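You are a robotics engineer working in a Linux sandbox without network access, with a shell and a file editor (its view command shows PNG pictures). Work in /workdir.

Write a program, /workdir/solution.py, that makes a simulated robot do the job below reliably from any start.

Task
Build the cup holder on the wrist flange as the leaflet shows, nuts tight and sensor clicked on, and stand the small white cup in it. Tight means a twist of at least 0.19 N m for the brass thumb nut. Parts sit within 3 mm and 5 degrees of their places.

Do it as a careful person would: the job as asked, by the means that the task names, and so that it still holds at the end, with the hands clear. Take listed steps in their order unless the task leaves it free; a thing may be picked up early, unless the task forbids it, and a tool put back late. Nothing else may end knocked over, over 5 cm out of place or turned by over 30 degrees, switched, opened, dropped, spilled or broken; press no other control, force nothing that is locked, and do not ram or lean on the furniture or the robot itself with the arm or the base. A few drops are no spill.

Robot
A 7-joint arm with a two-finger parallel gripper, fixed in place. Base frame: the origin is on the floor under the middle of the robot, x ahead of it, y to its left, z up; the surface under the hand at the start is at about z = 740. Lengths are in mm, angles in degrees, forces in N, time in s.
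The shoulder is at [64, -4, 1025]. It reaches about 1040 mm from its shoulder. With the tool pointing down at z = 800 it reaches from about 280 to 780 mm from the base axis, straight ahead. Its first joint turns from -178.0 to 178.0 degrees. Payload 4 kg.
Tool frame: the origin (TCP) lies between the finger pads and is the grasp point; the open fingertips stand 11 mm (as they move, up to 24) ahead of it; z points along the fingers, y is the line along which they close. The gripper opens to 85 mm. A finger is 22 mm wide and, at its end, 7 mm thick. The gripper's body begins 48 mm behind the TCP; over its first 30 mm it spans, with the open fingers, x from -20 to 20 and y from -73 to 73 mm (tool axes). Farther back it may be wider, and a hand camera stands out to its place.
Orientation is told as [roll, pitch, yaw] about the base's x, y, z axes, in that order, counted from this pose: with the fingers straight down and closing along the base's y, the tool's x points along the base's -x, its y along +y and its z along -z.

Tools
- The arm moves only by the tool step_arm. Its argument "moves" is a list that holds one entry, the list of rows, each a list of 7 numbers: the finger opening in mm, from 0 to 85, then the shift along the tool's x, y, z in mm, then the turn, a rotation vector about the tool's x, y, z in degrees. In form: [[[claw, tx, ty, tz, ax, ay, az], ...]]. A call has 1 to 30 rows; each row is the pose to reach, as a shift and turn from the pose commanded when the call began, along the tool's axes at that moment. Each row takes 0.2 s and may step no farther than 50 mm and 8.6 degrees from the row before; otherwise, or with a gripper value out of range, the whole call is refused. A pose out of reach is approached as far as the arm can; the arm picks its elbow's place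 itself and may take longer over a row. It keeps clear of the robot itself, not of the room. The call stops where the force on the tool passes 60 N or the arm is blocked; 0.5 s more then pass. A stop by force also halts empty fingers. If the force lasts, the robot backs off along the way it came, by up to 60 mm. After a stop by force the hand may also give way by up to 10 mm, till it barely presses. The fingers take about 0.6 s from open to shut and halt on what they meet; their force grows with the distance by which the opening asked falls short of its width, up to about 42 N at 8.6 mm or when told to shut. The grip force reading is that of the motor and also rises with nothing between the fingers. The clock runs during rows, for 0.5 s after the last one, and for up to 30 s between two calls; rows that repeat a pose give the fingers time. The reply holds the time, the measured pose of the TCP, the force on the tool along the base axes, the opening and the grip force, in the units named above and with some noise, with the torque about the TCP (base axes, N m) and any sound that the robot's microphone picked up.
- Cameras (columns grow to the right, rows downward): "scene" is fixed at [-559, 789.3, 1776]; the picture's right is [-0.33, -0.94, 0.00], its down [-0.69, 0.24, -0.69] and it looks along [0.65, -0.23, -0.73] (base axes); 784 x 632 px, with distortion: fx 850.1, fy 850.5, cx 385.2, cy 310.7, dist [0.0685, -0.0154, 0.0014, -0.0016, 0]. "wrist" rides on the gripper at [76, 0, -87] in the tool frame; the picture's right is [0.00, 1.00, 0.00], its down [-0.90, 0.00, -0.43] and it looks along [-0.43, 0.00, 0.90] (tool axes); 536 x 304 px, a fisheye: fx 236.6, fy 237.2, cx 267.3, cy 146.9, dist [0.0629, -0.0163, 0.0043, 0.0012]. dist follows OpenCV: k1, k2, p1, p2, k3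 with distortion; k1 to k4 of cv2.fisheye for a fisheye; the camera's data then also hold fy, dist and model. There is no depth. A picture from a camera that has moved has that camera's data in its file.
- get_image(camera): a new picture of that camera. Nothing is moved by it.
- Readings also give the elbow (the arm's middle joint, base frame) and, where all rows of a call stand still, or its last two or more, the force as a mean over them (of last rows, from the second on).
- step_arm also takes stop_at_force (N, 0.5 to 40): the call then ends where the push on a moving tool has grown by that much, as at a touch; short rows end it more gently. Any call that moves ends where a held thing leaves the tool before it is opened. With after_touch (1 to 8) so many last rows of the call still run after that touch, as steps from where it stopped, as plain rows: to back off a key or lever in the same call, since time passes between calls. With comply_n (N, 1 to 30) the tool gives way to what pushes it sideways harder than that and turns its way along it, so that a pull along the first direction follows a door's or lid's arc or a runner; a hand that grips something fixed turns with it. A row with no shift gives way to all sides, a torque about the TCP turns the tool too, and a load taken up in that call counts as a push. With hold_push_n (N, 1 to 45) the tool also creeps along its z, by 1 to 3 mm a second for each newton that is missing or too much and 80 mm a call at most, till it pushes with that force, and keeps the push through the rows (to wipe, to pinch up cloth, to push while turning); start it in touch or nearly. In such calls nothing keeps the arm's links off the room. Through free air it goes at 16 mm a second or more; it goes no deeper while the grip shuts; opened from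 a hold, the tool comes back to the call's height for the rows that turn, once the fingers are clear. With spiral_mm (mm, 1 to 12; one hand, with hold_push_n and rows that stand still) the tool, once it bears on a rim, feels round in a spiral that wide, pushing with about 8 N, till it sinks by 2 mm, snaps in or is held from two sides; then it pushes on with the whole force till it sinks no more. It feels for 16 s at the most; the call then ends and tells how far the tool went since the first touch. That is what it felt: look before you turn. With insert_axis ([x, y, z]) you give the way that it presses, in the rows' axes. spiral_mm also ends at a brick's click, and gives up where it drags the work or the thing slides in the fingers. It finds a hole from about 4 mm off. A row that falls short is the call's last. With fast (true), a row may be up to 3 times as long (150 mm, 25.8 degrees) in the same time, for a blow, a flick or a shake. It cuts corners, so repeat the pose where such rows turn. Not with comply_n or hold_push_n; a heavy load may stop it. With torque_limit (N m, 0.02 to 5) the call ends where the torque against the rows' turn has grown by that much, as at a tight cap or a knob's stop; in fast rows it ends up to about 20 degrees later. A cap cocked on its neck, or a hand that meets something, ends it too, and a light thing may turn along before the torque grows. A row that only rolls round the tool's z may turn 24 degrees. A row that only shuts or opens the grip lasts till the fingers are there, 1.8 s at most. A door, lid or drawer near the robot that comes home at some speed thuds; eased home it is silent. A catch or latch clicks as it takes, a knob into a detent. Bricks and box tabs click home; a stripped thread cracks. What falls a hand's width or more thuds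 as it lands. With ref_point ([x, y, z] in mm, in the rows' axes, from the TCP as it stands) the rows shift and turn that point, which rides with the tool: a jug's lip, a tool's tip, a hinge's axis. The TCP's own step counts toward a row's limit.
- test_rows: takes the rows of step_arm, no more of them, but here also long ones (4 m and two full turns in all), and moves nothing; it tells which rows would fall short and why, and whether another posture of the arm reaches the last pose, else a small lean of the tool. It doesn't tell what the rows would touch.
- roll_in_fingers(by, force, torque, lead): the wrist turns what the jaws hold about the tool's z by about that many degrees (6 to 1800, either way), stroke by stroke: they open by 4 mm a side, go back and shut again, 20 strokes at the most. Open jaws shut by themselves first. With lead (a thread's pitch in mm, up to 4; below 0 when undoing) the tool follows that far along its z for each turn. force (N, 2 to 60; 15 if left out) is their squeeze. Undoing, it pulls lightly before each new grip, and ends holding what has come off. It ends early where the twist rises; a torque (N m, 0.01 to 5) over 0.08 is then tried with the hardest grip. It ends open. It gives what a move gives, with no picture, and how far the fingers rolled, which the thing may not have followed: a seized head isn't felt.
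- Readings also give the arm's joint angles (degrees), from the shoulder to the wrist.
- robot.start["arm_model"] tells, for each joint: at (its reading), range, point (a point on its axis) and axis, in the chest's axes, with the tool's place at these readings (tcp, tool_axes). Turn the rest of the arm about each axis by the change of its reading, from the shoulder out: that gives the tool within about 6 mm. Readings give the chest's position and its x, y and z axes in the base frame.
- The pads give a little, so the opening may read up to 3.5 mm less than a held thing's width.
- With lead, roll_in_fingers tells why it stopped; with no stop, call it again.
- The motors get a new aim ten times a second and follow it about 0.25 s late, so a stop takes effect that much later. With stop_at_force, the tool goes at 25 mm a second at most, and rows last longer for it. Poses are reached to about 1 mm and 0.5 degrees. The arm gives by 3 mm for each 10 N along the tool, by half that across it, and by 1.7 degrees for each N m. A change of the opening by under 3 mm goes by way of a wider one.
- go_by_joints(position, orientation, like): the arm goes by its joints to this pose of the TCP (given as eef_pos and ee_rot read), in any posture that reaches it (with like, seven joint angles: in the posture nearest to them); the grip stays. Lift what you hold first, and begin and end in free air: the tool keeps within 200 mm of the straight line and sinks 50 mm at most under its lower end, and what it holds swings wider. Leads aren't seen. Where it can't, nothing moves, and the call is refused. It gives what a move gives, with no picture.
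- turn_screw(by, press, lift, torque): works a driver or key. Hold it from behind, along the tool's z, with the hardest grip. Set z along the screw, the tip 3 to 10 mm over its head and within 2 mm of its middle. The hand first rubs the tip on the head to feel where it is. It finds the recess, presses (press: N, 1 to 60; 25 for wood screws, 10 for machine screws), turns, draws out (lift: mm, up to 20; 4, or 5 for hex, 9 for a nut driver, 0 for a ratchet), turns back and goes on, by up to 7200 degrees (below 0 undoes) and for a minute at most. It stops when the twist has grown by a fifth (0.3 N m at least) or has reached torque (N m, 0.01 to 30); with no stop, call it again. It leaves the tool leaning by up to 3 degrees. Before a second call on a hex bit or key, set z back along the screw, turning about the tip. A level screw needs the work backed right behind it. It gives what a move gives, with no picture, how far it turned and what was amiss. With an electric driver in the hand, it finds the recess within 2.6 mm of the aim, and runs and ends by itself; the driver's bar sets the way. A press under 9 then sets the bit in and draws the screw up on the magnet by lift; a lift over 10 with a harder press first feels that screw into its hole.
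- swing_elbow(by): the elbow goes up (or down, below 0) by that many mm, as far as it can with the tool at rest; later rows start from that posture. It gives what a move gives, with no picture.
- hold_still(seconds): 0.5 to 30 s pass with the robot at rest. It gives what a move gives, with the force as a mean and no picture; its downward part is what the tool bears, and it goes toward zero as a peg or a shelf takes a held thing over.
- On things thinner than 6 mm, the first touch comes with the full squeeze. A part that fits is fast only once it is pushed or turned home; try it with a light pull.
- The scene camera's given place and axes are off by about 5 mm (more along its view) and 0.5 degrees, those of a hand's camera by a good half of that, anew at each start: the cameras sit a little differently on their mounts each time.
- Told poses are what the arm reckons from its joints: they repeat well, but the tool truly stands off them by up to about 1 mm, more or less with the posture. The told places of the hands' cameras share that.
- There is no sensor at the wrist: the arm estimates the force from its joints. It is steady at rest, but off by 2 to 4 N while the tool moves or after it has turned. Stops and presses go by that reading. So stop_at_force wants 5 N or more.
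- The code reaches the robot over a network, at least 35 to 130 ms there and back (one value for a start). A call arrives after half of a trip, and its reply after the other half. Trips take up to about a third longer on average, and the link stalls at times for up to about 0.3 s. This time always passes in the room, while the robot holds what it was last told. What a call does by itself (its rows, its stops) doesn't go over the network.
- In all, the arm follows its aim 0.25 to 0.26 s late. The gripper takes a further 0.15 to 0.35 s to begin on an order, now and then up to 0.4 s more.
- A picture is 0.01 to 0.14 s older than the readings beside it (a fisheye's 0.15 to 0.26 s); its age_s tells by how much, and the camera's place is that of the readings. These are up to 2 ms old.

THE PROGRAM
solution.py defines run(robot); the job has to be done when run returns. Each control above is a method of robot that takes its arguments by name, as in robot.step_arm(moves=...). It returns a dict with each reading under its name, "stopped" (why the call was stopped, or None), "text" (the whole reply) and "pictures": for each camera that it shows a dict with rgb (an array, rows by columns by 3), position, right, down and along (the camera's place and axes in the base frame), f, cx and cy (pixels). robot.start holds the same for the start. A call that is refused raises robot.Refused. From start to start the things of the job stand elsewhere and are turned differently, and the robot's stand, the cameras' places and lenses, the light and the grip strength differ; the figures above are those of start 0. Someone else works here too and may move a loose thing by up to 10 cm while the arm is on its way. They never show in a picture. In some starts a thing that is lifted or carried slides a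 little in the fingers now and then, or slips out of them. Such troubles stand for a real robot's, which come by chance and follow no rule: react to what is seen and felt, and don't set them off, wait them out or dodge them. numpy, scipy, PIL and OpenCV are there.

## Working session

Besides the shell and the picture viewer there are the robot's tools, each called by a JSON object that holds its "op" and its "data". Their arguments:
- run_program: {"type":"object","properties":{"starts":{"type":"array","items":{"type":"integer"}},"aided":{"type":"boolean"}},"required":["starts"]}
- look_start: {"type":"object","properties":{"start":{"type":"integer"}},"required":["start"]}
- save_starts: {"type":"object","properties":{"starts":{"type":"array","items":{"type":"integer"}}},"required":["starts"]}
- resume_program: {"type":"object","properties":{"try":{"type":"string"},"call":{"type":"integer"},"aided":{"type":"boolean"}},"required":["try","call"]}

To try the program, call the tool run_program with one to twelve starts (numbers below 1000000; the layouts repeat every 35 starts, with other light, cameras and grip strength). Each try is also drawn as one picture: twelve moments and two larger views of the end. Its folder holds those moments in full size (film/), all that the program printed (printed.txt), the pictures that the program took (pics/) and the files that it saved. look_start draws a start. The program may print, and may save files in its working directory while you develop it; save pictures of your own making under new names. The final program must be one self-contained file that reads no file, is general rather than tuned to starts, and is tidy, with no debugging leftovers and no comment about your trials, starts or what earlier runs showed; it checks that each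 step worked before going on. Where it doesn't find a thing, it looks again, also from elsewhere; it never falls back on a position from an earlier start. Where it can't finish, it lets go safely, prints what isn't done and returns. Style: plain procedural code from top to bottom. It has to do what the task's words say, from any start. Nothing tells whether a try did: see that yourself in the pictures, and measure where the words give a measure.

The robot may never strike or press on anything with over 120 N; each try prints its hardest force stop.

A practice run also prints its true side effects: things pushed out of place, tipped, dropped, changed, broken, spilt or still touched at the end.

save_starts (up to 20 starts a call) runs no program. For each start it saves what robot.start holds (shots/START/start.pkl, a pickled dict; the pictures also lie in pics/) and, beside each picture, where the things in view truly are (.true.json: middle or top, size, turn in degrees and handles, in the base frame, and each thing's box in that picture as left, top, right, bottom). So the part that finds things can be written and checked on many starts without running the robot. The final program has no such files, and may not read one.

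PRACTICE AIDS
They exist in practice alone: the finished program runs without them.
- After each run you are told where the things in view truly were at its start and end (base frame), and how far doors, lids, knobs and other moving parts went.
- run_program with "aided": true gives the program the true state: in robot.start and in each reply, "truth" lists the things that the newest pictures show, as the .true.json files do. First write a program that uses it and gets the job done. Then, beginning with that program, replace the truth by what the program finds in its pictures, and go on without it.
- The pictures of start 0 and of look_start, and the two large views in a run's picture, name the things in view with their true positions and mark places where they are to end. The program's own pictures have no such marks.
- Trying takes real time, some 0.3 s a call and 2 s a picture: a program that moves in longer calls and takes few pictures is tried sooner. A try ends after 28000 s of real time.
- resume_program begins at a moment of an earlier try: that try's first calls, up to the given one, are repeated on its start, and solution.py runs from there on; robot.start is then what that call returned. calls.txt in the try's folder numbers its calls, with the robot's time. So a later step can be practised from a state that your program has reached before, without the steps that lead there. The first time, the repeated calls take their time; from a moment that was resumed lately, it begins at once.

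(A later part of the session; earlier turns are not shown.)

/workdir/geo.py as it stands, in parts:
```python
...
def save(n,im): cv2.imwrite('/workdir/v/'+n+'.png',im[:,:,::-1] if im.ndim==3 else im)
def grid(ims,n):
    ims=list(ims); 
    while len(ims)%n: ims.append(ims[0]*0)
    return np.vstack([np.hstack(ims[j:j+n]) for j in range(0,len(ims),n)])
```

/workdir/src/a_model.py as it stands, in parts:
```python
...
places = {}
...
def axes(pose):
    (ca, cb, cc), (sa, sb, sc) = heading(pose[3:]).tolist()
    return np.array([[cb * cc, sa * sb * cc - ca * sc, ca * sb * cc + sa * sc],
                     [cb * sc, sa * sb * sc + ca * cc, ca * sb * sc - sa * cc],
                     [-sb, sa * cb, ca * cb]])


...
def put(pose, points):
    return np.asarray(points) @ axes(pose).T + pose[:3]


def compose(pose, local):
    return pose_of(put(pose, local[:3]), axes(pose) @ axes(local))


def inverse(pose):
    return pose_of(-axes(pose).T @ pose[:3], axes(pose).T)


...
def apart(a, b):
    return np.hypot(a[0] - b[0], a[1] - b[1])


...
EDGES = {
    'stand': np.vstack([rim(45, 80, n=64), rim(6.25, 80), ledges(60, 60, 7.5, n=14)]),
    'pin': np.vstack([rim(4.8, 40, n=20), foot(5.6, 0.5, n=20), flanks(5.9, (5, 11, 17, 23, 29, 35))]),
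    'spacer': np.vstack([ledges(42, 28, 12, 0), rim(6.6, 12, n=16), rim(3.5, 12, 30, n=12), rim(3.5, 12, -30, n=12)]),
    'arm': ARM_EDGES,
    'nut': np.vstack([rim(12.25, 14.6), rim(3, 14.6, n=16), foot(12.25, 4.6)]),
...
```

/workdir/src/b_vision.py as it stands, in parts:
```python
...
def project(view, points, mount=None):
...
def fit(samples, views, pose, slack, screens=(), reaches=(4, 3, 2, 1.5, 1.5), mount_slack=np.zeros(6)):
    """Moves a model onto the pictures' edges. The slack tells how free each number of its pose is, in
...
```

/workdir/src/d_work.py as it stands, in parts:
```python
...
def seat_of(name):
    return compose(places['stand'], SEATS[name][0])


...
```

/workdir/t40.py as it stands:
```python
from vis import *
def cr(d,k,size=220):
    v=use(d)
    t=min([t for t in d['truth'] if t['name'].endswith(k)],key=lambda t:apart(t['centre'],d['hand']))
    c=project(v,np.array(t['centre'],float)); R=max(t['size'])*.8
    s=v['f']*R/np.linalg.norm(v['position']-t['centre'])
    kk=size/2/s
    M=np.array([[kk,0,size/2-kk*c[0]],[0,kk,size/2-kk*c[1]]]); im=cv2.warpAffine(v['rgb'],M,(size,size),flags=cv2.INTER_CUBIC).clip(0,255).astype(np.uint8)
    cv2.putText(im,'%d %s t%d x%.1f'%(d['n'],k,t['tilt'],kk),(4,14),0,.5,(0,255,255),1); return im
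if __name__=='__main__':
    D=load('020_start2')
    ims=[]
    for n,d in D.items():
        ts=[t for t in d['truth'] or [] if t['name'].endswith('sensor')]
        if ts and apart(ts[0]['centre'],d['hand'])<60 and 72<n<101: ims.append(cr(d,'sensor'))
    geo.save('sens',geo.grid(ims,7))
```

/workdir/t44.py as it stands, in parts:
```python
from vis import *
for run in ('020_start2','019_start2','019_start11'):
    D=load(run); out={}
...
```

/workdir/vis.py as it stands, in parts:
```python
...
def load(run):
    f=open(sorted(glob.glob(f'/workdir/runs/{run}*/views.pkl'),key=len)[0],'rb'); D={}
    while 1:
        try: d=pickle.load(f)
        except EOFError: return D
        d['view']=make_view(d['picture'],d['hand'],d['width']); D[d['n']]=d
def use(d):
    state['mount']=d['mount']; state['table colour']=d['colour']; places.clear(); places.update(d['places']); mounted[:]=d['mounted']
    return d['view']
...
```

```bash
cd /workdir && python summ.py 021 | cut -c1-420
```

```text
== runs/021_start100 picture 56 wall 1150 tests 0
sens w16.0 gNone PUT | 
pin  w12.0 g0 PUT EX(pin r0 z740 0.79) | 
pin  w12.0 gNone ih -0.0 0.3 0.47 short -0.0 seat -0.2 -0.0 y0.0 0.69 0.87 | 
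spac w56.0 gNone ih 0.9 -0.5 0.76 short -0.4 seat -0.7 -0.2 y-0.3 0.77 1.15 | 
arm  w24.0 gNone ih -0.6 0.4 0.87 short 0.0 seat -0.5 0.6 y-0.0 0.93 0.70 | 
nut  w24.8 gNone ih 0.0 0.7 0.93 short 0.4 r r ROLL[(66.0, 851.0)] ROLL[(65.0, 851.0)] seat 0.2 -0.1 y0.0 0.92 0.93 | 
nut  w24.8 gNone ih 0.0 -0.2 0.98 short -0.0 r r ROLL[(-135.0, 851.0)] ROLL[(-142.0, 851.0)] seat 0.3 -0.0 y0.0 0.93 1.09 | 
sens w15.6 gNone ih -0.1 -0.0 0.67 seat -0.5 0.6 y0.0 0.86 1.00 | 
line w58.8 gNone ih -0.4 -0.6 0.94 miss 0.2 0.1 short 14.1 ih -0.7 -0.3 0.96 ih -0.5 -0.1 0.94 miss 0.8 0.4 short 0.9 seat -0.7 0.4 y0.0 0.98 0.95 | 
cup  w54.4 g0 PUT | 
cup  w54.4 gNone ih -0.2 0.3 0.69 short -0.5 seat 0.1 0.6 y0.0 0.98 1.34 | 
== runs/021_start101 picture 61 wall 4296 tests 0
line w58.9 g0 PUT | 
nut  w24.3 gNone PUT | 
pin  w12.2 gNone ih 0.0 -0.1 0.56 short -0.1 seat -0.4 -0.3 y0.0 0.67 0.85 | 
spac w56.0 g0 PUT | 
spac w56.0 gNone ih -0.8 -0.2 0.85 short -0.1 seat 0.3 0.3 y-0.4 0.68 1.09 | 
arm  w24.0 gNone ih 0.4 0.4 0.85 short 0.4 seat 0.8 0.4 y0.1 0.93 0.69 | 
nut  w24.3 gNone ih -0.1 0.4 0.95 short 0.2 r r ROLL[(100.0, 851.0)] it turns too hard, or the strokes slip, at about 0.27 N m [(1 r ROLL[(92.0, 851.0)] r r r r ROLL[(82.0, 851.0)] it turns too hard, or the strokes slip, at about 0.28 N m [(8 r r !!TROUBLE the first nut does not come tight EX(fir r0 z844 0.84) r r ROLL[(78.0, 851.0)] r ROLL[(77.0, 851.0)] r ROLL[(76.0, 851.0)] it turns too hard, or the strokes slip, 
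nut  w25.0 gNone ih -0.1 -0.1 0.86 short -0.2 r r ROLL[(-136.0, 851.0)] it turns too hard, or the strokes slip, at about 0.28 N m [(- r r ROLL[(-145.0, 851.0)] r ROLL[(-148.0, 851.0)] it turns too hard, or the strokes slip, at about 0.29 N m [(- r ROLL[(-150.0, 851.0)] r r ROLL[(-153.0, 851.0)] r !!TROUBLE the second nut does not come tight EX(sec r0 z844 0.92) r r ROLL[(-155.0, 851.0)] ROLL[(-156.0, 851.0)] it turns
sens w16.0 gNone ih 0.0 1.3 0.81 seat 0.7 0.2 y0.0 0.86 0.99 | 
line w58.2 gNone ih -0.1 1.5 0.91 miss 0.5 0.4 short 14.9 ih -0.1 1.3 0.94 ih -0.2 1.2 0.92 miss 0.2 -0.1 short 1.0 seat 0.8 0.0 y0.0 0.99 0.99 | 
cup  w55.0 g0 PUT | 
cup  w55.0 gNone ih -0.0 0.8 0.73 short 0.1 seat 0.4 0.0 y0.0 0.94 1.36 | 
== runs/021_start102 picture 75 wall 1332 tests 0
sens w15.5 gNone PUT | (-0,0,-25 t0) -> (-1,-0,-28 t0)
pin  w12.0 gNone ih -0.0 -13.3 0.43 !!TROUBLE the pin has shifted in the fingers PUT | 
pin  w12.0 gNone ih 0.1 0.6 0.72 short 1.5 seat -0.3 -0.6 y0.0 0.69 0.85 | 
spac w56.1 gNone ih 0.3 0.2 0.85 short 0.1 seat 0.4 0.6 y0.1 0.77 1.18 | 
arm  w56.1 g0 PUT | 
arm  w23.9 gNone !!TROUBLE the arm slipped out of the fingers EX(arm r0 z740 0.92) | (5,0,-17 t0) -> (71,10,-172 t0)
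arm  w23.9 gNone ih -0.3 -0.1 0.91 short -0.3 seat -0.5 0.3 y0.3 0.89 0.70 | 
nut  w24.8 gNone !!TROUBLE the first nut slipped out of the fingers EX(fir r90 z752 0.75) | 
nut  w24.8 g0 PUT EX(fir r0 z740 0.97) | (7,-0,-22 t90) -> (6,0,-22 t60) -> (6,-0,-22 t1)
nut  w24.8 gNone !!TROUBLE the first nut slipped out of the fingers EX(fir r0 z740 0.99) | 
nut  w24.8 gNone ih 0.1 0.8 0.91 short 0.8 r r ROLL[(17.0, 851.0)] ROLL[(12.0, 851.0)] seat -0.1 -0.3 y0.0 0.92 1.03 | 
nut  w24.8 gNone ih 0.1 0.8 0.89 short 1.2 r r ROLL[(49.0, 851.0)] ROLL[(46.0, 851.0)] seat -0.2 -0.4 y0.0 0.95 1.12 | 
sens w15.5 gNone ih -0.0 0.7 0.67 seat 0.0 0.3 y0.0 0.91 0.97 | 
line w59.6 gNone ih -0.6 0.1 0.96 miss 0.5 -0.1 short 0.1 seat 0.8 1.2 y0.0 1.00 1.00 | 
cup  w54.8 g0 PUT | 
cup  w55.2 gNone ih -0.7 0.7 0.62 short 0.5 seat -0.6 0.6 y0.0 0.97 1.23 | 
== runs/021_start15 picture 74 wall 1283 tests 0
nut  w24.8 g0 PUT !!TROUBLE the first nut slipped out of the fingers EX(fir r0 z740 0.99) | (-0,1,-22 t1) -> (0,0,-42 t0)
pin  w12.0 gNone ih -0.0 -0.6 0.75 short -0.5 seat -0.4 0.0 y0.0 0.74 0.85 EX(spa r0 z740 0.94) EX(spa r0 z740 1.00) | 
spac w56.0 g0 PUT EX(spa r0 z740 0.98) | (4,0,-24 t3) -> (6,-0,-23 t43) -> (6,-0,-24 t3) -> (6,0,-23 t0)
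spac w56.0 gNone ih 0.2 0.4 0.75 short 0.3 seat 0.4 0.4 y0.0 0.73 1.16 | 
arm  w56.0 g0 PUT | 
arm  w24.0 gNone !!TROUBLE the arm slipped out of the fingers EX(arm r0 z740 0.99) | 
arm  w24.0 gNone ih -0.1 0.8 0.98 short 3.2 ih -0.1 1.3 0.84 SPIRAL short 0.2 seat -0.5 -0.5 y1.1 0.92 0.67 | 
nut  w24.8 gNone ih 0.0 0.2 0.95 short 0.2 r r ROLL[(-127.0, 851.0)] ROLL[(-130.0, 851.0)] seat -0.2 -0.2 y0.0 0.88 1.04 | 
nut  w24.0 gNone ih -0.0 0.8 0.95 short 0.6 r r ROLL[(155.0, 851.0)] ROLL[(152.0, 851.0)] seat -0.2 -0.6 y0.0 0.95 1.08 | 
sens w15.6 gNone ih -0.0 0.9 0.81 seat 0.0 -0.0 y0.0 0.89 0.97 | 
line w59.2 gNone ih -0.2 1.0 0.97 miss 0.7 0.5 short 0.9 seat 0.7 0.8 y0.0 0.99 1.00 | 
cup  w54.8 gNone ih 0.7 -0.2 0.72 short 0.0 seat -0.1 -0.1 y0.0 0.98 1.31 | 
== runs/021_start17 picture 48 wall 1101 tests 0
sens w15.7 gNone PUT | 
pin  w12.2 gNone ih 0.0 0.2 0.71 short -0.1 seat 0.1 0.0 y0.0 0.67 0.89 | 
spac w56.0 gNone ih 0.4 -0.1 0.81 short -0.2 seat 0.4 0.5 y0.0 0.71 1.15 | 
arm  w24.0 gNone ih 0.3 0.2 0.86 short 0.3 seat 0.5 0.9 y0.1 0.86 0.69 | 
nut  w25.3 gNone ih -0.0 0.6 0.98 short 0.5 r r ROLL[(52.0, 851.0)] ROLL[(42.0, 851.0)] seat 0.3 -0.1 y0.0 0.88 0.93 | 
nut  w24.3 gNone ih 0.1 -0.3 0.98 short 1.4 r r ROLL[(-62.0, 851.0)] ROLL[(-68.0, 851.0)] seat 0.3 0.1 y0.0 0.92 1.06 | (-0,0,-21 t0) -> (0,-0,-23 t0)
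sens w16.0 gNone ih -0.0 0.9 0.88 seat 0.4 0.8 y0.0 0.89 0.98 | 
line w58.2 gNone ih -0.2 0.6 0.91 miss 0.5 0.7 short 0.7 seat 0.6 0.8 y0.0 0.99 0.99 | 
cup  w55.0 gNone ih 1.8 -4.2 0.68 short -4.3 seat -0.6 0.0 y0.0 0.98 1.40 | 
== runs/021_start27 picture 179 wall 2735 tests 0
sens w15.6 gNone PUT | 
pin  w11.8 gNone !!TROUBLE the pin slipped out of the fingers EX(pin r90 z746 0.76) | 
pin  w12.2 g0 PUT EX(pin r0 z740 0.88) | (4,-0,-27 t90) -> (3,0,-28 t60) -> (4,-0,-27 t1)
pin  w11.8 gNone !!TROUBLE the pin slipped out of the fingers EX(pin r90 z746 0.72) EX(pin r90 z746 0.73) | 
pin  w12.2 g0 PUT EX(pin r0 z740 0.91) | (2,-1,-26 t90) -> (3,1,-28 t60) -> (4,-0,-27 t1)
pin  w12.2 gNone ih 0.0 0.5 0.63 short 0.6 seat -0.5 -0.2 y0.0 0.67 0.87 | 
spac w55.9 gNone ih 0.8 -0.6 0.77 short -0.4 seat 0.4 0.0 y-0.1 0.77 1.18 | 
arm  w23.9 g0 PUT EX(arm r0 z740 0.91) | (1,-0,-22 t0) -> (1,0,-22 t13) -> (0,1,-22 t0)
arm  w23.9 gNone !!TROUBLE the arm slipped out of the fingers EX(arm r0 z740 0.95) | 
arm  w23.9 gNone ih 1.3 0.6 0.87 short 0.5 seat 0.3 -0.7 y0.1 0.91 0.71 | 
nut  w24.7 g0 PUT | 
nut  w25.1 gNone ih -0.1 0.5 1.00 short 0.5 r r r r ROLL[(-140.0, 851.0)] ROLL[(-141.0, 851.0)] seat 0.6 -0.2 y0.0 0.88 1.07 | 
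nut  w24.3 gNone ih -0.1 0.7 0.98 short 0.6 r r ROLL[(89.0, 851.0)] r r ROLL[(84.0, 851.0)] ROLL[(84.0, 851.0)] seat -0.6 -0.4 y0.0 0.95 1.09 | 
sens w15.6 gNone ih -0.1 1.5 0.81 seat 0.4 -0.8 y0.0 0.91 0.99 | 
line w59.7 gNone ih 0.3 0.7 0.96 miss -0.3 0.1 short 10.2 ih -1.0 1.2 0.29 !!TROUBLE the liner has shifted in the fingers PUT | (-0,-0,-22 t0) -> (-2,0,-22 t15) -> (-1,0,-22 t0)
line w59.3 gNone !!TROUBLE the liner slipped out of the fingers !!TROUBLE the arm did not get through (stopped in row 1: the held thing left the tool; the commanded pose is now the measured one) EX(lin r0 z833 0.42) EX(lin r0 z833 0.41) EX(lin r0 z833 0.40) EX(lin r0 z828 0.43) EX(lin r0 z833 0.41) EX(lin r0 z833 0.40) EX(lin r0 z828 0.41) !!TROUBLE the liner is not in sight EX(lin r0 z833 0.40) EX(lin r0 z833 0.39) 
line w59.3 gNone ih -0.0 0.8 0.22 !!TROUBLE the liner has shifted in the fingers PUT | 
== runs/021_start28 picture 56 wall 1221 tests 0
cup  w54.7 gNone PUT | 
sens w15.5 gNone PUT | 
nut  w24.8 gNone PUT | 
pin  w11.9 gNone ih 0.0 -0.2 0.59 short -0.1 seat -0.3 -0.3 y0.0 0.69 0.90 | 
spac w56.2 gNone ih -0.3 0.2 0.84 short 0.3 seat 0.4 0.4 y-0.5 0.72 1.07 | 
arm  w56.2 g0 PUT | (-26,-49,-25 t0) -> (-28,-49,-26 t7) -> (-27,-49,-26 t0)
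arm  w24.1 gNone ih 0.2 0.5 0.93 short 0.5 seat 0.7 -0.3 y-0.1 0.91 0.69 | 
nut  w24.1 gNone ih -0.1 0.5 0.98 short 0.4 r r ROLL[(-118.0, 851.0)] ROLL[(-123.0, 851.0)] seat -0.1 -0.3 y0.0 0.88 0.91 | 
nut  w24.1 gNone ih -0.0 1.1 1.00 short 0.8 r r ROLL[(-91.0, 851.0)] ROLL[(-95.0, 851.0)] seat -0.1 0.1 y0.0 0.93 1.06 | 
sens w15.5 gNone ih -0.0 0.6 0.69 seat 0.8 0.0 y0.0 0.86 0.99 | 
line w58.7 gNone ih -0.6 -0.7 0.22 !!TROUBLE the liner has shifted in the fingers PUT | (-0,0,-22 t0) -> (0,-0,-18 t0)
line w58.7 gNone ih 0.1 0.4 0.96 miss 0.6 0.2 short 0.8 seat 0.5 0.2 y0.0 0.98 0.99 | 
cup  w55.1 gNone ih 0.5 0.5 0.65 short -0.6 seat -0.0 0.3 y0.0 1.00 1.23 | 
== runs/021_start3 picture 65 wall 1280 tests 0
pin  w11.9 gNone ih -0.1 -12.6 0.62 !!TROUBLE the pin has shifted in the fingers PUT | 
pin  w11.9 gNone ih -0.1 -12.0 0.63 !!TROUBLE the pin has shifted in the fingers PUT | 
pin  w11.6 gNone ih 0.0 -0.4 0.65 short -0.6 seat -0.0 -0.4 y0.0 0.69 0.90 | 
spac w57.5 g0 !!TROUBLE the spacer slipped out of the fingers EX(spa r0 z740 0.86) | 
spac w56.1 g0 PUT | (-17,-0,-26 t0) -> (-16,1,-28 t19) -> (-17,0,-28 t5)
spac w56.1 gNone ih -0.1 -0.6 0.75 short -0.7 seat 0.4 0.3 y0.1 0.68 1.04 | 
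arm  w56.1 g0 PUT !!TROUBLE the arm slipped out of the fingers EX(arm r0 z740 0.89) | (-28,-49,-18 t0) -> (2,-49,-175 t0)
arm  w24.1 gNone ih 0.4 -2.0 0.87 short 1.5 seat 0.6 -0.7 y0.1 0.92 0.72 | (6,-0,-16 t0) -> (6,0,-17 t3)
nut  w24.8 gNone ih -0.0 0.4 0.95 short 0.3 r r ROLL[(-82.0, 851.0)] ROLL[(-94.0, 851.0)] seat 0.3 0.1 y0.0 0.73 1.03 | 
nut  w24.5 gNone ih 0.1 0.4 1.00 short 0.3 r r ROLL[(58.0, 851.0)] ROLL[(50.0, 851.0)] seat -0.2 -0.4 y0.0 0.90 1.05 | 
sens w15.6 gNone ih 0.0 1.7 0.81 seat 0.4 -0.6 y0.0 0.83 1.00 | 
line w58.5 gNone ih 0.3 1.2 0.94 miss 0.1 -0.8 short 14.3 ih 0.1 0.9 0.96 ih 0.3 1.0 0.96 miss 0.7 0.7 short 1.0 seat 0.8 -0.3 y0.0 0.96 1.00 | 
cup  w54.1 gNone ih 0.4 0.7 0.67 short 0.0 seat 0.8 0.1 y0.0 0.99 1.32 | 
== runs/021_start7 picture 179 wall 5264 tests 0
cup  w54.8 gNone PUT | 
pin  w11.6 gNone !!TROUBLE the pin slipped out of the fingers EX(pin r0 z819 0.26) EX(pin r90 z746 0.76) | (-1,1,-28 t0) -> (21,-189,-198 t90)
pin  w12.0 g0 PUT EX(pin r0 z740 0.85) | (2,-0,-28 t90) -> (4,0,-28 t178)
pin  w12.0 gNone ih 0.0 -0.1 0.76 short -0.3 seat -0.3 -0.1 y0.0 0.72 0.90 | 
spac w56.0 gNone ih -0.9 -0.3 0.79 short 39.9 ih -0.9 -0.1 0.81 SPIRAL short -1.4 seat 0.5 0.1 y0.9 0.76 1.15 | 
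arm  w56.0 g0 PUT | 
arm  w24.0 gNone ih -0.2 0.3 0.95 short 0.1 seat 0.3 0.4 y-0.0 0.93 0.70 | 
nut  w24.0 gNone ih -0.1 0.5 0.91 short 10.0 ih -0.1 0.1 0.93 SPIRAL short -0.5 r r ROLL[(129.0, 851.0)] r ROLL[(126.0, 851.0)] r r r ROLL[(119.0, 851.0)] it turns too hard, or the strokes slip, at about 0.29 N m [(1 r r r !!TROUBLE the first nut does not come tight EX(fir r0 z844 0.92) r r r r r ROLL[(111.0, 851.0)] r r ROLL[(110.0, 851.0)] r r !!TROUBLE the first nut does not come tight EX(fir r0 z844 0.90) r ROLL[
nut  w24.8 gNone ih -0.1 -0.6 0.98 short 0.4 r r ROLL[(-48.0, 851.0)] it turns too hard, or the strokes slip, at about 0.28 N m [(- ROLL[(-50.0, 851.0)] seat -0.2 -0.6 y0.0 0.90 1.08 EX(sen r0 z740 0.94) EX(sen r0 z740 0.97) EX(sen r0 z740 0.98) EX(sen r0 z740 0.98) EX(sen r0 z740 0.97) EX(sen r0 z740 0.97) EX(sen r0 z740 0.95) EX(sen r0 z740 0.99) | 
sens w16.0 gNone ih 0.0 2.0 0.69 SPIRAL seat 0.0 -1.1 y0.0 0.80 0.99 | (-0,0,-24 t0) -> (1,-0,-20 t0)
line w59.6 gNone !!TROUBLE the liner slipped out of the fingers EX(lin r0 z740 1.00) | (-0,2,-23 t0) -> (57,-0,-177 t0)
line w59.6 gNone ih 0.5 1.2 0.90 miss -0.7 -1.2 short 15.0 ih -0.1 1.3 0.97 ih -0.0 1.4 0.94 miss 0.1 0.1 short 15.1 ih -0.0 1.5 0.97 ih -0.2 1.4 0.96 miss 1.5 0.3 short 14.7 ih -0.7 2.9 0.93 !!TROUBLE the liner does not go onto its seat PUT | 
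line w59.2 gNone ih 0.0 1.1 0.91 miss -0.2 -1.3 short 12.4 ih -0.3 -2.1 0.54 ih 0.7 -3.6 0.54 miss -1.1 0.7 short 9.3 ih 0.6 -3.6 0.51 ih 0.4 -3.5 0.54 miss 0.1 -0.1 short 8.7 ih 0.6 -4.9 0.51 !!TROUBLE the liner does not go onto its seat PUT | (1,1,-23 t0) -> (3,-0,-23 t9) -> (1,0,-22 t0)
line w58.8 gNone !!TROUBLE the liner slipped out of the fingers EX(lin r0 z823 0.30) EX(lin r0 z831 0.27) EX(lin none) EX(lin none) !!TROUBLE the liner is not in sight EX(lin r0 z823 0.32) EX(lin r0 z823 0.30) EX(lin none) EX(lin none) !!TROUBLE the liner is not in sight | (0,1,-26 t0) -> (-1,1,-80 t34)
== runs/021_start9 picture 194 wall 1374 tests 0
pin  w12.0 gNone ih 0.0 0.9 0.61 short 0.8 seat -0.4 -0.1 y0.0 0.77 0.89 | 
spac w56.0 gNone ih 0.2 0.6 0.80 short 0.6 seat -0.1 0.4 y-0.4 0.77 1.15 | 
arm  w24.0 gNone ih -0.6 -2.3 0.77 short 2.5 ih -0.7 -1.7 0.71 SPIRAL short -3.7 seat 0.1 -0.1 y-0.9 0.86 0.71 | (6,0,-17 t0) -> (4,-0,-17 t4)
nut  w24.8 gNone !!TROUBLE the first nut slipped out of the fingers EX(fir r180 z754 0.75) EX(fir r180 z754 0.77) | 
nut  w24.4 g180 PUT EX(fir r180 z754 0.81) | (-0,-0,-18 t180) -> (0,-0,-20 t180)
nut  w24.4 g90 PUT !!TROUBLE the first nut slipped out of the fingers EX(fir none) EX(fir r180 z754 0.75) | (6,-0,-23 t180) -> (7,0,-23 t118) -> (114,-47,-170 t0)
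nut  w24.4 g90 PUT EX(fir r90 z752 0.80) | (5,0,-23 t179) -> (5,-0,-23 t90)
nut  w24.4 g0 !!TROUBLE the first nut slipped out of the fingers EX(fir r0 z740 0.97) | 
nut  w24.8 gNone !!TROUBLE the first nut slipped out of the fingers EX(fir r0 z845 0.29) EX(fir r90 z856 0.32) EX(fir none) EX(fir r0 z845 0.31) EX(fir r90 z760 0.32) EX(fir r0 z842 0.28) EX(fir r180 z762 0.40) EX(fir none) EX(fir r0 z842 0.16) EX(fir none) EX(fir r0 z748 0.34) !!TROUBLE the first nut is not in sight EX(fir r0 z845 0.28) EX(fir r0 z842 0.30) EX(fir none) EX(fir r0 z845 0.31) EX(fir none) EX(fir r0 z8
```

```bash
cd /workdir && for d in runs/021_*; do echo == $d; grep -B4 "slipped out" $d/out.txt | grep -v "truth\|picture\|^--\|put down" | sed 's/F \[.*\] Tz [-0-9.]*//; s/; the commanded pose.*one.\]//; s/stopped in row [0-9]*: the held thing left the tool; the commanded pose is now the measured one//' | cut -c1-210; done
```

```text
== runs/021_start100
== runs/021_start101
== runs/021_start102
# gripped [-0.25 -0.41  0.    0.    0.   -0.02] 0.9240506329113924
# held {'pose': array([-43.64,   0.  , -27.35,  -0.1 ,  -0.2 ,   0.  ]), 'width': 23.9, 'opening': 42, 'spin': 0, 'goal': None, 'cost': np.float64(13.777495709518917), 'name': 'arm'}
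#     pick_up>move>follow 201.0 [75.5, 641.5, 922.2] [0.1, 0.3, 131.3]  w 23.9 33.1 j [16, -12, 82, -131]   HELD arm [  5.    0.3 -17.2] tilt 0
#     insert>travel>follow 202.9 [140.8, 613.7, 922.0] [0.0, 0.3, 164.0]  w 0.0 27.0 j [8, -6, 77, -95] ['heard: thud', 'stopped in row 7: the held thing left the tool  HELD arm [  70.6   10.3 -171.6] tilt 0
# TROUBLE the arm slipped out of the fingers
#     close_in>feel>follow 256.7 [242.0, 420.8, 769.0] [0.0, -0.2, -105.2]  w 40.3 0.2 j [-11, 13, 35, -3]   
#     pick_up>close_in>grip 258.0 [242.0, 420.8, 768.9] [0.0, -0.1, -105.2]  w 24.8 33.4 j [-11, 13, 35, -3]   
# held {'pose': array([  0.11,   0.  , -28.9 ,   0.  ,   0.1 ,   0.  ]), 'width': 24.8, 'opening': 40, 'spin': np.float64(254.93281785525397), 'goal': None, 'cost': np.float64(0.770148645289113), 'name': 'first
#     pick_up>move>follow 260.0 [242.1, 422.1, 871.5] [0.1, 0.2, -105.2]  w 0.0 23.8 j [-15, 10, 50, -1] ['stopped in row 8: the held thing left the tool  HELD nut [   4.5   19.5 -118.5] tilt 90
# TROUBLE the first nut slipped out of the fingers
#     close_in>feel>follow 330.5 [262.4, 447.7, 768.8] [0.0, 0.1, -120.1]  w 39.7 0.0 j [5, -6, 38, -1]   
#     pick_up>close_in>grip 331.9 [262.4, 447.7, 768.9] [0.0, 0.1, -120.1]  w 24.8 33.7 j [5, -6, 38, -1]   
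# held {'pose': array([ -0.16,   0.  , -28.9 ,  -0.  ,  -0.1 ,   0.  ]), 'width': 24.8, 'opening': 40, 'spin': np.float64(239.93281785525397), 'goal': None, 'cost': np.float64(0.6266021903244098), 'name': 'firs
#     pick_up>move>follow 334.5 [263.0, 447.8, 924.2] [0.0, 0.1, -120.1]  w 0.0 27.3 j [6, -3, 61, -3] ['stopped in row 9: the held thing left the tool  HELD nut [   1.     0.4 -177.2] tilt 0
# TROUBLE the first nut slipped out of the fingers
== runs/021_start15
#     pick_up>move>follow 66.3 [432.5, 607.8, 923.7] [0.0, 5.0, -149.7]  w 24.8 31.1 j [23, -18, 89, -24]   HELD nut [ -0.4   1.1 -21.8] tilt 1
#     put_down>travel>follow 70.0 [257.5, 465.2, 925.1] [-0.2, 5.0, -112.7]  w 24.8 30.6 j [17, -11, 56, 10]   HELD nut [  0.5   1.1 -21.1] tilt 0
#     put_down>move>follow 71.9 [257.9, 464.3, 788.7] [-0.2, 4.6, -112.8]  w 0.0 22.4 j [13, -16, 36, 14] ['heard: thud', 'stopped in row 5: the held thing left the tool  HELD nut [  0.4   0.1 -41.8] tilt 0
# TROUBLE the first nut slipped out of the fingers
# gripped [ 0.45 -0.14  0.    0.    0.    0.25] 0.9240506329113924
# held {'pose': array([-43.51,   0.  , -26.78,  -0.1 ,  -0.1 ,   0.  ]), 'width': 24.0, 'opening': 42, 'spin': 0, 'goal': None, 'cost': np.float64(22.89573613359518), 'name': 'arm'}
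#     pick_up>move>follow 295.3 [43.0, 678.3, 893.5] [0.1, -0.1, 49.7]  w 0.0 23.0 j [-37, 33, 87, 127] ['stopped in row 9: the held thing left the tool  HELD arm [  22.8   -1.7 -143.5] tilt 0
# TROUBLE the arm slipped out of the fingers
== runs/021_start17
== runs/021_start27
#     close_in>feel>follow 89.2 [432.4, 471.5, 788.5] [0.1, -0.1, -120.1]  w 29.6 0.1 j [-11, 11, 57, 1]   
#     pick_up>close_in>grip 90.6 [432.3, 471.4, 788.4] [0.2, -0.1, -120.2]  w 11.8 28.7 j [-11, 11, 57, 1]   
# held {'pose': array([ -0.06,   0.  , -48.4 ,  -0.2 ,   0.1 ,   0.  ]), 'width': 11.8, 'opening': 30, 'spin': np.float64(239.954801395473), 'goal': None, 'cost': np.float64(0.7953966469592024), 'name': 'pin'}
#     pick_up>move>follow 92.7 [433.1, 472.3, 896.0] [0.2, 0.2, -120.2]  w 0.0 23.1 j [-12, 10, 70, 2] ['stopped in row 8: the held thing left the tool  HELD pin [  13.2   16.  -150. ] tilt 90
# TROUBLE the pin slipped out of the fingers
#     close_in>feel>follow 167.4 [469.4, 415.2, 788.5] [0.0, -0.2, -135.2]  w 30.8 0.0 j [-13, 13, 55, -9]   
#     pick_up>close_in>grip 168.8 [469.4, 415.2, 788.5] [0.0, -0.2, -135.2]  w 11.8 29.0 j [-13, 13, 55, -9]   
# held {'pose': array([ -0.14,   0.  , -48.5 ,   0.  ,   0.2 ,   0.  ]), 'width': 11.8, 'opening': 30, 'spin': np.float64(224.954801395473), 'goal': None, 'cost': np.float64(0.08287436159532717), 'name': 'pin'}
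#     pick_up>move>follow 170.8 [469.7, 416.0, 887.1] [0.1, 0.3, -135.1]  w 0.0 23.4 j [-14, 11, 66, -8] ['stopped in row 8: the held thing left the tool  HELD pin [   8.3   20.5 -141.1] tilt 90
# TROUBLE the pin slipped out of the fingers
# gripped [-0.31  0.05  0.    0.    0.    0.09] 0.9367088607594937
# held {'pose': array([-44.08,   0.  , -27.25,   0.  ,  -0.2 ,   0.  ]), 'width': 23.9, 'opening': 42, 'spin': 0, 'goal': None, 'cost': np.float64(13.807392317100575), 'name': 'arm'}
#     pick_up>move>follow 374.1 [-13.4, 665.1, 892.1] [-0.2, 0.0, 138.8]  w 0.0 23.2 j [42, -35, 86, -124] ['stopped in row 9: the held thing left the tool  HELD arm [  16.6   -0.8 -142.1] tilt 0
# TROUBLE the arm slipped out of the fingers
# held {'pose': array([ -0.43,   0.  , -34.9 ,  -0.2 ,   0.2 ,   0.  ]), 'width': 59.3, 'opening': 74, 'spin': np.float64(224.954801395473), 'goal': None, 'cost': np.float64(0.1764799583904977), 'name': 'liner'
#     pick_up>move>follow 1352.2 [472.2, 381.6, 929.9] [0.2, -0.2, -135.0]  w 59.3 29.3 j [-9, 6, 70, -2]   HELD liner [ -0.9   0.2 -25.9] tilt 1
#     insert>travel>follow 1355.9 [377.0, 471.7, 930.4] [0.0, -0.1, -45.4]  w 59.3 28.0 j [-30, 22, 73, 64]   HELD liner [ -0.3   0.2 -26.4] tilt 1
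#     insert>move>follow 1357.5 [376.5, 471.9, 888.1] [0.0, -0.2, -45.4]  w 9.1 0.9 j [-29, 23, 67, 63] ['stopped in row 2: the held thing left the tool  HELD liner [  0.1   0.4 -43.1] tilt 14
# TROUBLE the liner slipped out of the fingers
== runs/021_start28
== runs/021_start3
#     close_in>feel>follow 152.7 [-144.2, 705.7, 764.0] [0.1, 19.9, -129.4]  w 84.7 0.0 j [-2, 22, 60, -73]   
#     pick_up>close_in>grip 154.8 [-145.3, 707.8, 770.3] [0.2, 20.3, -129.5]  w 57.5 42.9 j [-2, 22, 61, -73]   
# held {'pose': array([  6.08,   1.34, -30.06,  -7.63,  18.87, 156.97]), 'width': 57.5, 'opening': 85, 'spin': 202, 'goal': 0, 'cost': np.float64(115.20684329210594), 'name': 'spacer'}
#     pick_up>move>follow 156.2 [-144.3, 707.6, 794.9] [0.1, 20.5, -129.5]  w 0.0 32.6 j [-2, 22, 62, -72] ['stopped in row 4: the held thing left the tool  HELD plate [ 11.1  11.8 -48.1] tilt 0
# TROUBLE the spacer slipped out of the fingers
# held {'pose': array([-25.78,  -0.5 , -27.8 ,  10.2 ,  -0.09, -90.04]), 'width': 56.1, 'opening': 72, 'spin': 90, 'goal': 0, 'cost': np.float64(89.53317872662613), 'name': 'arm'}
#     pick_up>move>follow 249.8 [65.7, 687.5, 922.4] [0.2, 10.2, -166.7]  w 56.1 42.6 j [24, -11, 87, -74]   HELD arm [-27.5 -48.9 -18.4] tilt 0
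#     put_down>travel>follow 253.2 [88.3, 610.1, 922.4] [0.1, 10.5, -138.9]  w 0.0 34.4 j [21, -7, 62, -43] ['heard: thud', 'stopped in row 5: the held thing left the tool  HELD arm [   1.5  -49.3 -175. ] tilt 
# TROUBLE the arm slipped out of the fingers
== runs/021_start7
#     pick_up>close_in>grip 96.4 [91.6, 595.9, 788.1] [-0.1, 0.0, -90.0]  w 11.6 20.7 j [-16, 16, 56, -7]   
# held {'pose': array([ -0.24,   0.  , -48.1 ,   0.1 ,  -0.  ,   0.  ]), 'width': 11.6, 'opening': 30, 'spin': np.float64(270.12504966479594), 'goal': None, 'cost': np.float64(0.3047061403166316), 'name': 'pin'
#     pick_up>move>follow 99.0 [91.8, 596.4, 943.3] [-0.1, 0.0, -90.0]  w 11.6 21.2 j [-18, 13, 77, -4]   HELD pin [ -0.6   1.2 -28.3] tilt 0
#     insert>travel>follow 101.5 [346.3, 493.8, 943.6] [-0.1, 0.1, -122.8]  w 0.0 16.3 j [-11, 7, 73, -7] ['heard: thud', 'stopped in row 9: the held thing left the tool  HELD pin [  21.  -189.  -197.9] tilt 90
# TROUBLE the pin slipped out of the fingers
#     pick_up>close_in>grip 2902.7 [448.3, 172.5, 774.7] [-0.1, 0.0, -149.8]  w 59.6 21.4 j [-5, 6, 31, 1]   
# held {'pose': array([ -0.03,   0.  , -34.7 ,   0.1 ,   0.  ,   0.  ]), 'width': 59.6, 'opening': 74, 'spin': np.float64(210.12504966479597), 'goal': None, 'cost': np.float64(2.116008409770018), 'name': 'liner
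#     pick_up>move>follow 2905.1 [447.2, 173.2, 930.0] [-0.1, 0.0, -149.8]  w 59.6 20.7 j [-8, 4, 57, 3]   HELD liner [ -0.1   1.5 -23. ] tilt 0
#     insert>travel>follow 2907.5 [472.7, 260.6, 929.0] [0.1, -0.3, -100.7]  w 0.0 16.8 j [-20, 12, 63, 37] ['heard: thud', 'stopped in row 8: the held thing left the tool  HELD liner [  56.7   -0.3 -177.3] til
# TROUBLE the liner slipped out of the fingers
#     pick_up>close_in>grip 3037.6 [532.2, 252.6, 774.7] [0.3, 0.1, -149.7]  w 58.8 19.9 j [-5, 6, 45, -2]   
# held {'pose': array([  0.48,   0.  , -34.7 ,  -0.3 ,  -0.1 ,   0.  ]), 'width': 58.8, 'opening': 74, 'spin': np.float64(210.12504966479597), 'goal': None, 'cost': np.float64(0.1451073348231887), 'name': 'line
#     pick_up>move>follow 3040.0 [531.7, 252.3, 929.8] [0.2, 0.1, -149.7]  w 58.4 21.1 j [-6, 4, 66, -1]   HELD liner [  0.4   1.2 -25.8] tilt 0
#     insert>travel>follow 3044.0 [483.6, 363.4, 929.6] [0.0, 0.0, -48.6]  w 10.0 1.8 j [-31, 22, 72, 76] ['stopped in row 16: the held thing left the tool  HELD liner [ -0.9   1.4 -79.6] tilt 34
# TROUBLE the liner slipped out of the fingers
== runs/021_start9
#     close_in>feel>follow 166.6 [429.1, 494.8, 769.2] [-0.1, 0.0, -120.1]  w 40.4 0.1 j [-5, 5, 57, 3]   
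#     pick_up>close_in>grip 168.0 [429.0, 494.8, 769.1] [-0.1, 0.0, -120.1]  w 24.8 29.7 j [-5, 5, 57, 3]   
# held {'pose': array([ -0.33,   0.  , -29.1 ,   0.1 ,  -0.  ,   0.  ]), 'width': 24.8, 'opening': 40, 'spin': np.float64(239.99353965190394), 'goal': None, 'cost': np.float64(0.6171332272858479), 'name': 'firs
#     pick_up>move>follow 170.1 [429.6, 495.6, 879.0] [0.0, 0.1, -120.1]  w 0.0 21.7 j [-6, 5, 70, 4] ['stopped in row 8: the held thing left the tool  HELD nut [  18.9   44.8 -132. ] tilt 180
# TROUBLE the first nut slipped out of the fingers
#     install>put_down>travel 268.8 [475.9, 240.4, 917.3] [0.3, 60.2, -49.8]  w 24.4 29.2 j [-5, -42, 93, 139] ['out of reach, approached as far as the arm can: row 1']  HELD nut [  5.9  -0.3 -22.6] tilt 180
#     put_down>travel>follow 273.4 [398.2, 252.1, 917.0] [0.1, 0.1, -145.5]  w 24.4 29.4 j [39, -19, 57, 17]   HELD nut [  6.6   0.4 -23. ] tilt 118
#     put_down>travel>follow 275.5 [358.6, 252.2, 916.7] [-0.1, 0.1, 163.7]  w 0.0 20.8 j [53, -25, 56, -30] ['heard: thud', 'stopped in row 8: the held thing left the tool  HELD nut [ 113.6  -46.6 -169.6] tilt
# TROUBLE the first nut slipped out of the fingers
#     close_in>feel>follow 382.5 [358.1, 249.8, 768.0] [0.1, -30.0, 134.4]  w 39.6 0.2 j [7, -44, 49, -27]   
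#     pick_up>close_in>grip 383.8 [358.1, 249.9, 767.9] [0.1, -30.0, 134.4]  w 24.4 30.0 j [7, -44, 49, -27]   
# held {'pose': array([ 12.99,  -0.17, -25.57,  60.  ,   0.01, -89.81]), 'width': 24.4, 'opening': 40, 'spin': 0, 'goal': 0, 'cost': np.float64(8.63949252622728), 'name': 'first nut'}
#     pick_up>move>follow 386.4 [358.0, 250.4, 912.6] [0.0, -29.9, 134.4]  w 0.0 24.2 j [11, -34, 67, -43] ['stopped in row 9: the held thing left the tool  HELD nut [ -42.6   19.9 -165.4] tilt 5
# TROUBLE the first nut slipped out of the fingers
#     pick_up>close_in>grip 415.3 [312.0, 269.8, 768.6] [0.0, 0.1, -135.1]  w 24.8 29.9 j [-1, 1, 23, -3]   
# held {'pose': array([ -0.01,   0.  , -28.6 ,  -0.  ,  -0.1 ,   0.  ]), 'width': 24.8, 'opening': 40, 'spin': np.float64(224.99353965190394), 'goal': None, 'cost': np.float64(17.43152924271647), 'name': 'first
#     pick_up>move>follow 417.7 [312.3, 269.5, 923.7] [0.0, 0.1, -135.2]  w 24.8 30.0 j [-2, 1, 52, -3]   HELD nut [ -0.1  -0.6 -20.7] tilt 0
#     insert>travel>follow 419.8 [368.3, 453.8, 922.8] [0.2, -0.1, -135.2]  w 0.0 21.0 j [-1, 1, 67, -12] ['heard: thud, thud, thud', 'stopped in row 7: the held thing left the tool  HELD nut [ 162.3   13.7 -17
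# TROUBLE the first nut slipped out of the fingers
```

View /workdir/runs/021_start9/film.png

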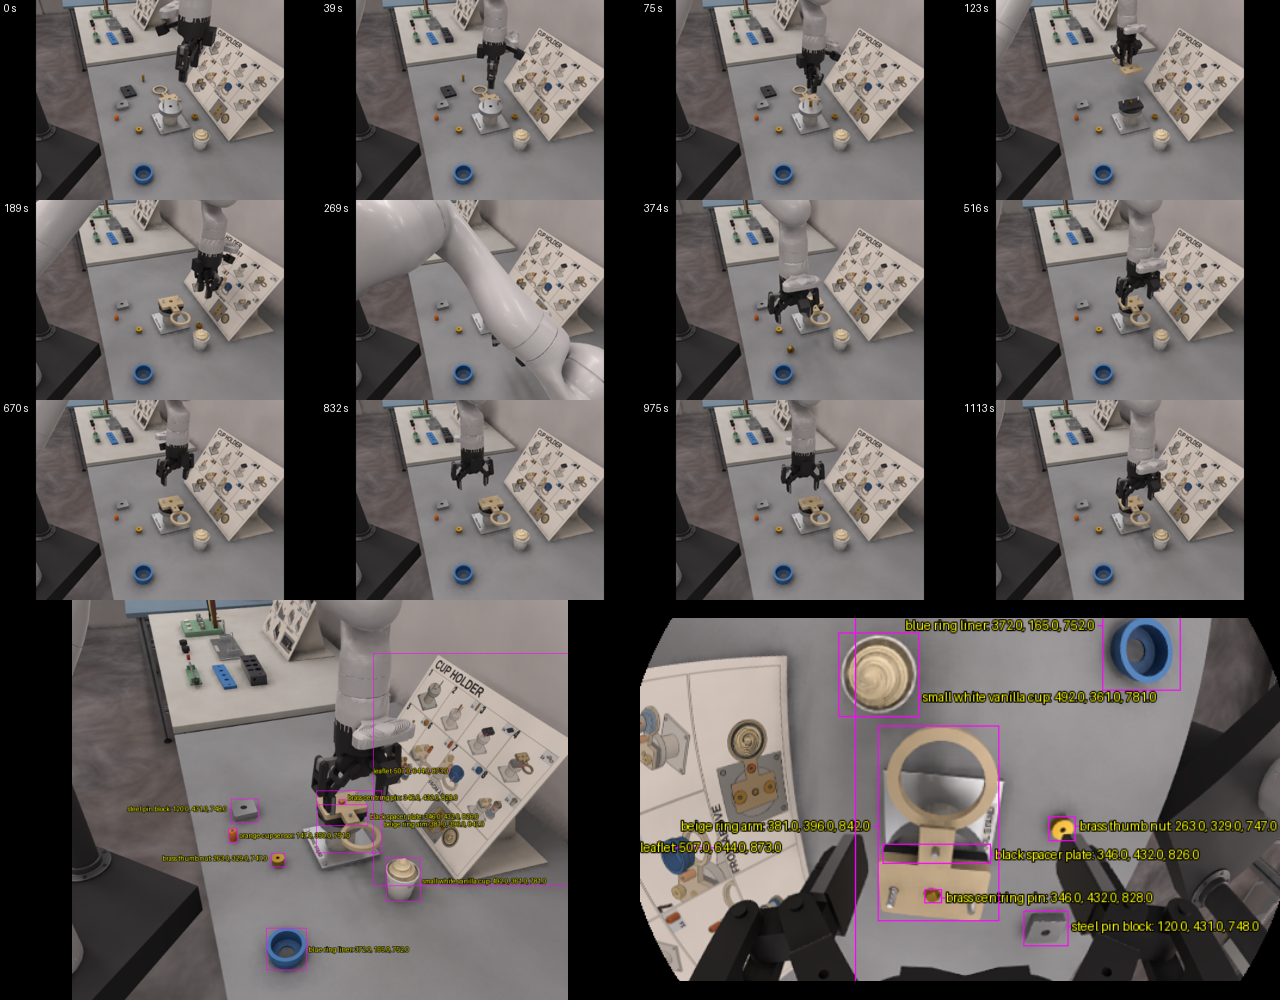

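```bash
cd /workdir && cat > t46.py <<'E'
from vis import *
ims=[]
for run in sorted(glob.glob('runs/021*')):
    D=load(run[5:]); txt=open(run+'/out.txt').read().split('\n')
    for n,d in D.items():
        if d['held'] and d['held']['name']=='liner' and d['hand'][2]>850:
            v=use(d); exp=compose(d['hand'],d['held']['pose'])
            p,_,s=fit(EDGES['liner'],[v],exp,(2,2,4,0,0,0)); pt,_,st=fit(EDGES['liner'],[v],exp,(2,2,4,0,5,0))
            places['liner']=p
            arm,_,sa=fit(EDGES['arm'],[v],seat_of('arm'),(1,1,1,0,0,1),['liner','first nut','second nut','sensor'])
            ringc=put(arm,[92,0,0]); R=axes(places['stand'])
            i=[j for j,l in enumerate(txt) if l.startswith('# picture %d '%n)][0]
            nxt=[l for l in txt[i:i+9] if '>feel>' in l or 'short' in l]
            end=eval(nxt[0][nxt[0].index('['):nxt[0].index(']')+1]) if nxt and '>feel>' in nxt[0] else None
            f=lambda q:'%5.2f %5.2f'%tuple((q@R)[:2])
            m=ringc-p[:3]
            print(run[9:].ljust(9),n,'z%.0f'%d['hand'][2],'hand-seat',f(d['hand'][:3]-seat_of('liner')[:3]),'ring-seat',f(ringc-seat_of('liner')[:3]),'dz%.1f'%(arm[2]-832),'inhand',f(p[:3]-exp[:3]),'dz%.1f'%(p[2]-exp[2]),'%.2f'%s,'tilt %.1f'%compose(inverse(exp),pt)[4],'MISS',f(m), ('at end '+f(m-(end-d['hand'][:3]))+' z%.0f '%end[2]+nxt[1][2:]) if end else '')
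E
python t46.py; grep -h "SPIRAL\|spiral" runs/01[5-7]*/out.txt | grep -i liner | cut -c1-400 | head -12
```

```text
start100  47 z887 hand-seat  0.14 -0.02 ring-seat -0.66  0.06 dz-0.3 inhand -0.40 -0.07 dz-0.6 0.94 tilt 0.1 MISS  0.07  0.22 at end -0.42 -0.85 z876 short 14.1
start100  48 z876 hand-seat  0.56  1.11 ring-seat -0.87  0.05 dz-0.4 inhand -0.66 -0.01 dz-0.3 0.96 tilt 0.0 MISS -0.30 -1.00 
start100  49 z886 hand-seat  0.06 -0.80 ring-seat -0.58 -0.22 dz0.0 inhand -0.46 -0.26 dz-0.1 0.94 tilt -0.1 MISS  0.29  0.90 at end  0.22  0.26 z862 short 0.9
start101  52 z886 hand-seat -0.51 -0.32 ring-seat -0.08  0.74 dz0.4 inhand -0.12  0.45 dz1.5 0.89 tilt -0.1 MISS  0.06  0.61 at end -0.58 -0.73 z874 short 14.9
start101  53 z874 hand-seat  0.06  1.10 ring-seat  0.16  0.55 dz0.2 inhand -0.08  0.34 dz1.4 0.92 tilt 0.2 MISS -0.18 -1.24 
start101  54 z886 hand-seat -0.16  0.32 ring-seat  0.12  0.90 dz0.3 inhand -0.21  0.66 dz1.2 0.92 tilt -0.3 MISS  0.17 -0.02 at end -0.39  0.12 z861 short 1.0
start102  68 z886 hand-seat  0.12  0.20 ring-seat -0.40  0.58 dz-0.3 inhand -0.60  0.20 dz0.1 0.96 tilt 0.2 MISS  0.45  0.23 at end -0.33 -0.83 z861 short 0.1
start15   69 z886 hand-seat  0.12  0.24 ring-seat -0.22  1.15 dz0.3 inhand -0.22  0.15 dz1.0 0.97 tilt 0.3 MISS  0.14  0.87 at end  0.28  0.02 z860 short 0.9
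start17   42 z887 hand-seat  0.02  0.01 ring-seat -0.40  1.16 dz-0.2 inhand -0.21  0.42 dz0.6 0.91 tilt 0.0 MISS -0.14  0.79 at end -0.07  0.01 z861 short 0.7
start27   80 z887 hand-seat  0.90  0.08 ring-seat  0.61 -0.06 dz0.3 inhand  0.28 -0.03 dz0.6 0.96 tilt 0.5 MISS -0.30 -0.11 at end -2.21  0.10 z870 short 10.2Traceback (most recent call last):
  File "/workdir/t46.py", line 17, in <module>
    print(run[9:].ljust(9),n,'z%.0f'%d['hand'][2],'hand-seat',f(d['hand'][:3]-seat_of('liner')[:3]),'ring-seat',f(ringc-seat_of('liner')[:3]),'dz%.1f'%(arm[2]-832),'inhand',f(p[:3]-exp[:3]),'dz%.1f'%(p[2]-exp[2]),'%.2f'%s,'tilt %.1f'%compose(inverse(exp),pt)[4],'MISS',f(m), ('at end '+f(m-(end-d['hand'][:3]))+' z%.0f '%end[2]+nxt[1][2:]) if end else '')
                                                                                                                                                                                                                                                                                                                                        ~~~^^^
IndexError: list index out of range
```

```bash
cd /workdir && python - <<'E'
from vis import *
ims=[]
for run in ('021_start7','021_start27'):
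    D=load(run); c=0; last=None
    for n,d in D.items():
        ts=[t for t in d['truth'] or [] if t['name'].endswith('liner')]
        if ts and ts[0]['centre'][2]>800 and not d['held'] and apart(ts[0]['centre'],d['hand'])<90 and c<3:
            v=use(d); t=ts[0]; c+=1; print(run,n,t['centre'],t['tilt'],d['hand'].round(), put(inverse(places['stand']),t['centre']).round())
            px=project(v,np.array(t['centre'],float)); kk=3; size=400
            M=np.array([[kk,0,size/2-kk*px[0]],[0,kk,size/2-kk*px[1]]]); ims.append(cv2.warpAffine(v['rgb'],M,(size,size),flags=cv2.INTER_CUBIC).clip(0,255).astype(np.uint8))
D=load('019_start2')
from t40 import cr
for n in (111,112,114): ims.append(cr(D[n],'liner',400))
geo.save('cock',geo.grid(ims,3))
E
```

```text
021_start7 130 [484.0, 365.0, 850.0] 34 [464. 386. 917.  -0.   0. -49.] [ 95.  -0. 110.]
021_start7 131 [484.0, 365.0, 850.0] 34 [ 507.  383.  918.    0.    0. -139.] [ 95.  -0. 110.]
021_start7 132 [484.0, 365.0, 850.0] 34 [503. 341. 917.  -0.   0. 131.] [ 95.  -0. 110.]
021_start27 84 [377.0, 472.0, 845.0] 14 [352. 488. 917.  -0.  -0. -34.] [ 92.   0. 105.]
021_start27 85 [377.0, 472.0, 845.0] 14 [ 393.  496.  918.   -0.   -0. -124.] [ 92.   0. 105.]
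021_start27 86 [377.0, 472.0, 845.0] 14 [402. 456. 916.  -0.  -0. 147.] [ 92.   0. 105.]
```

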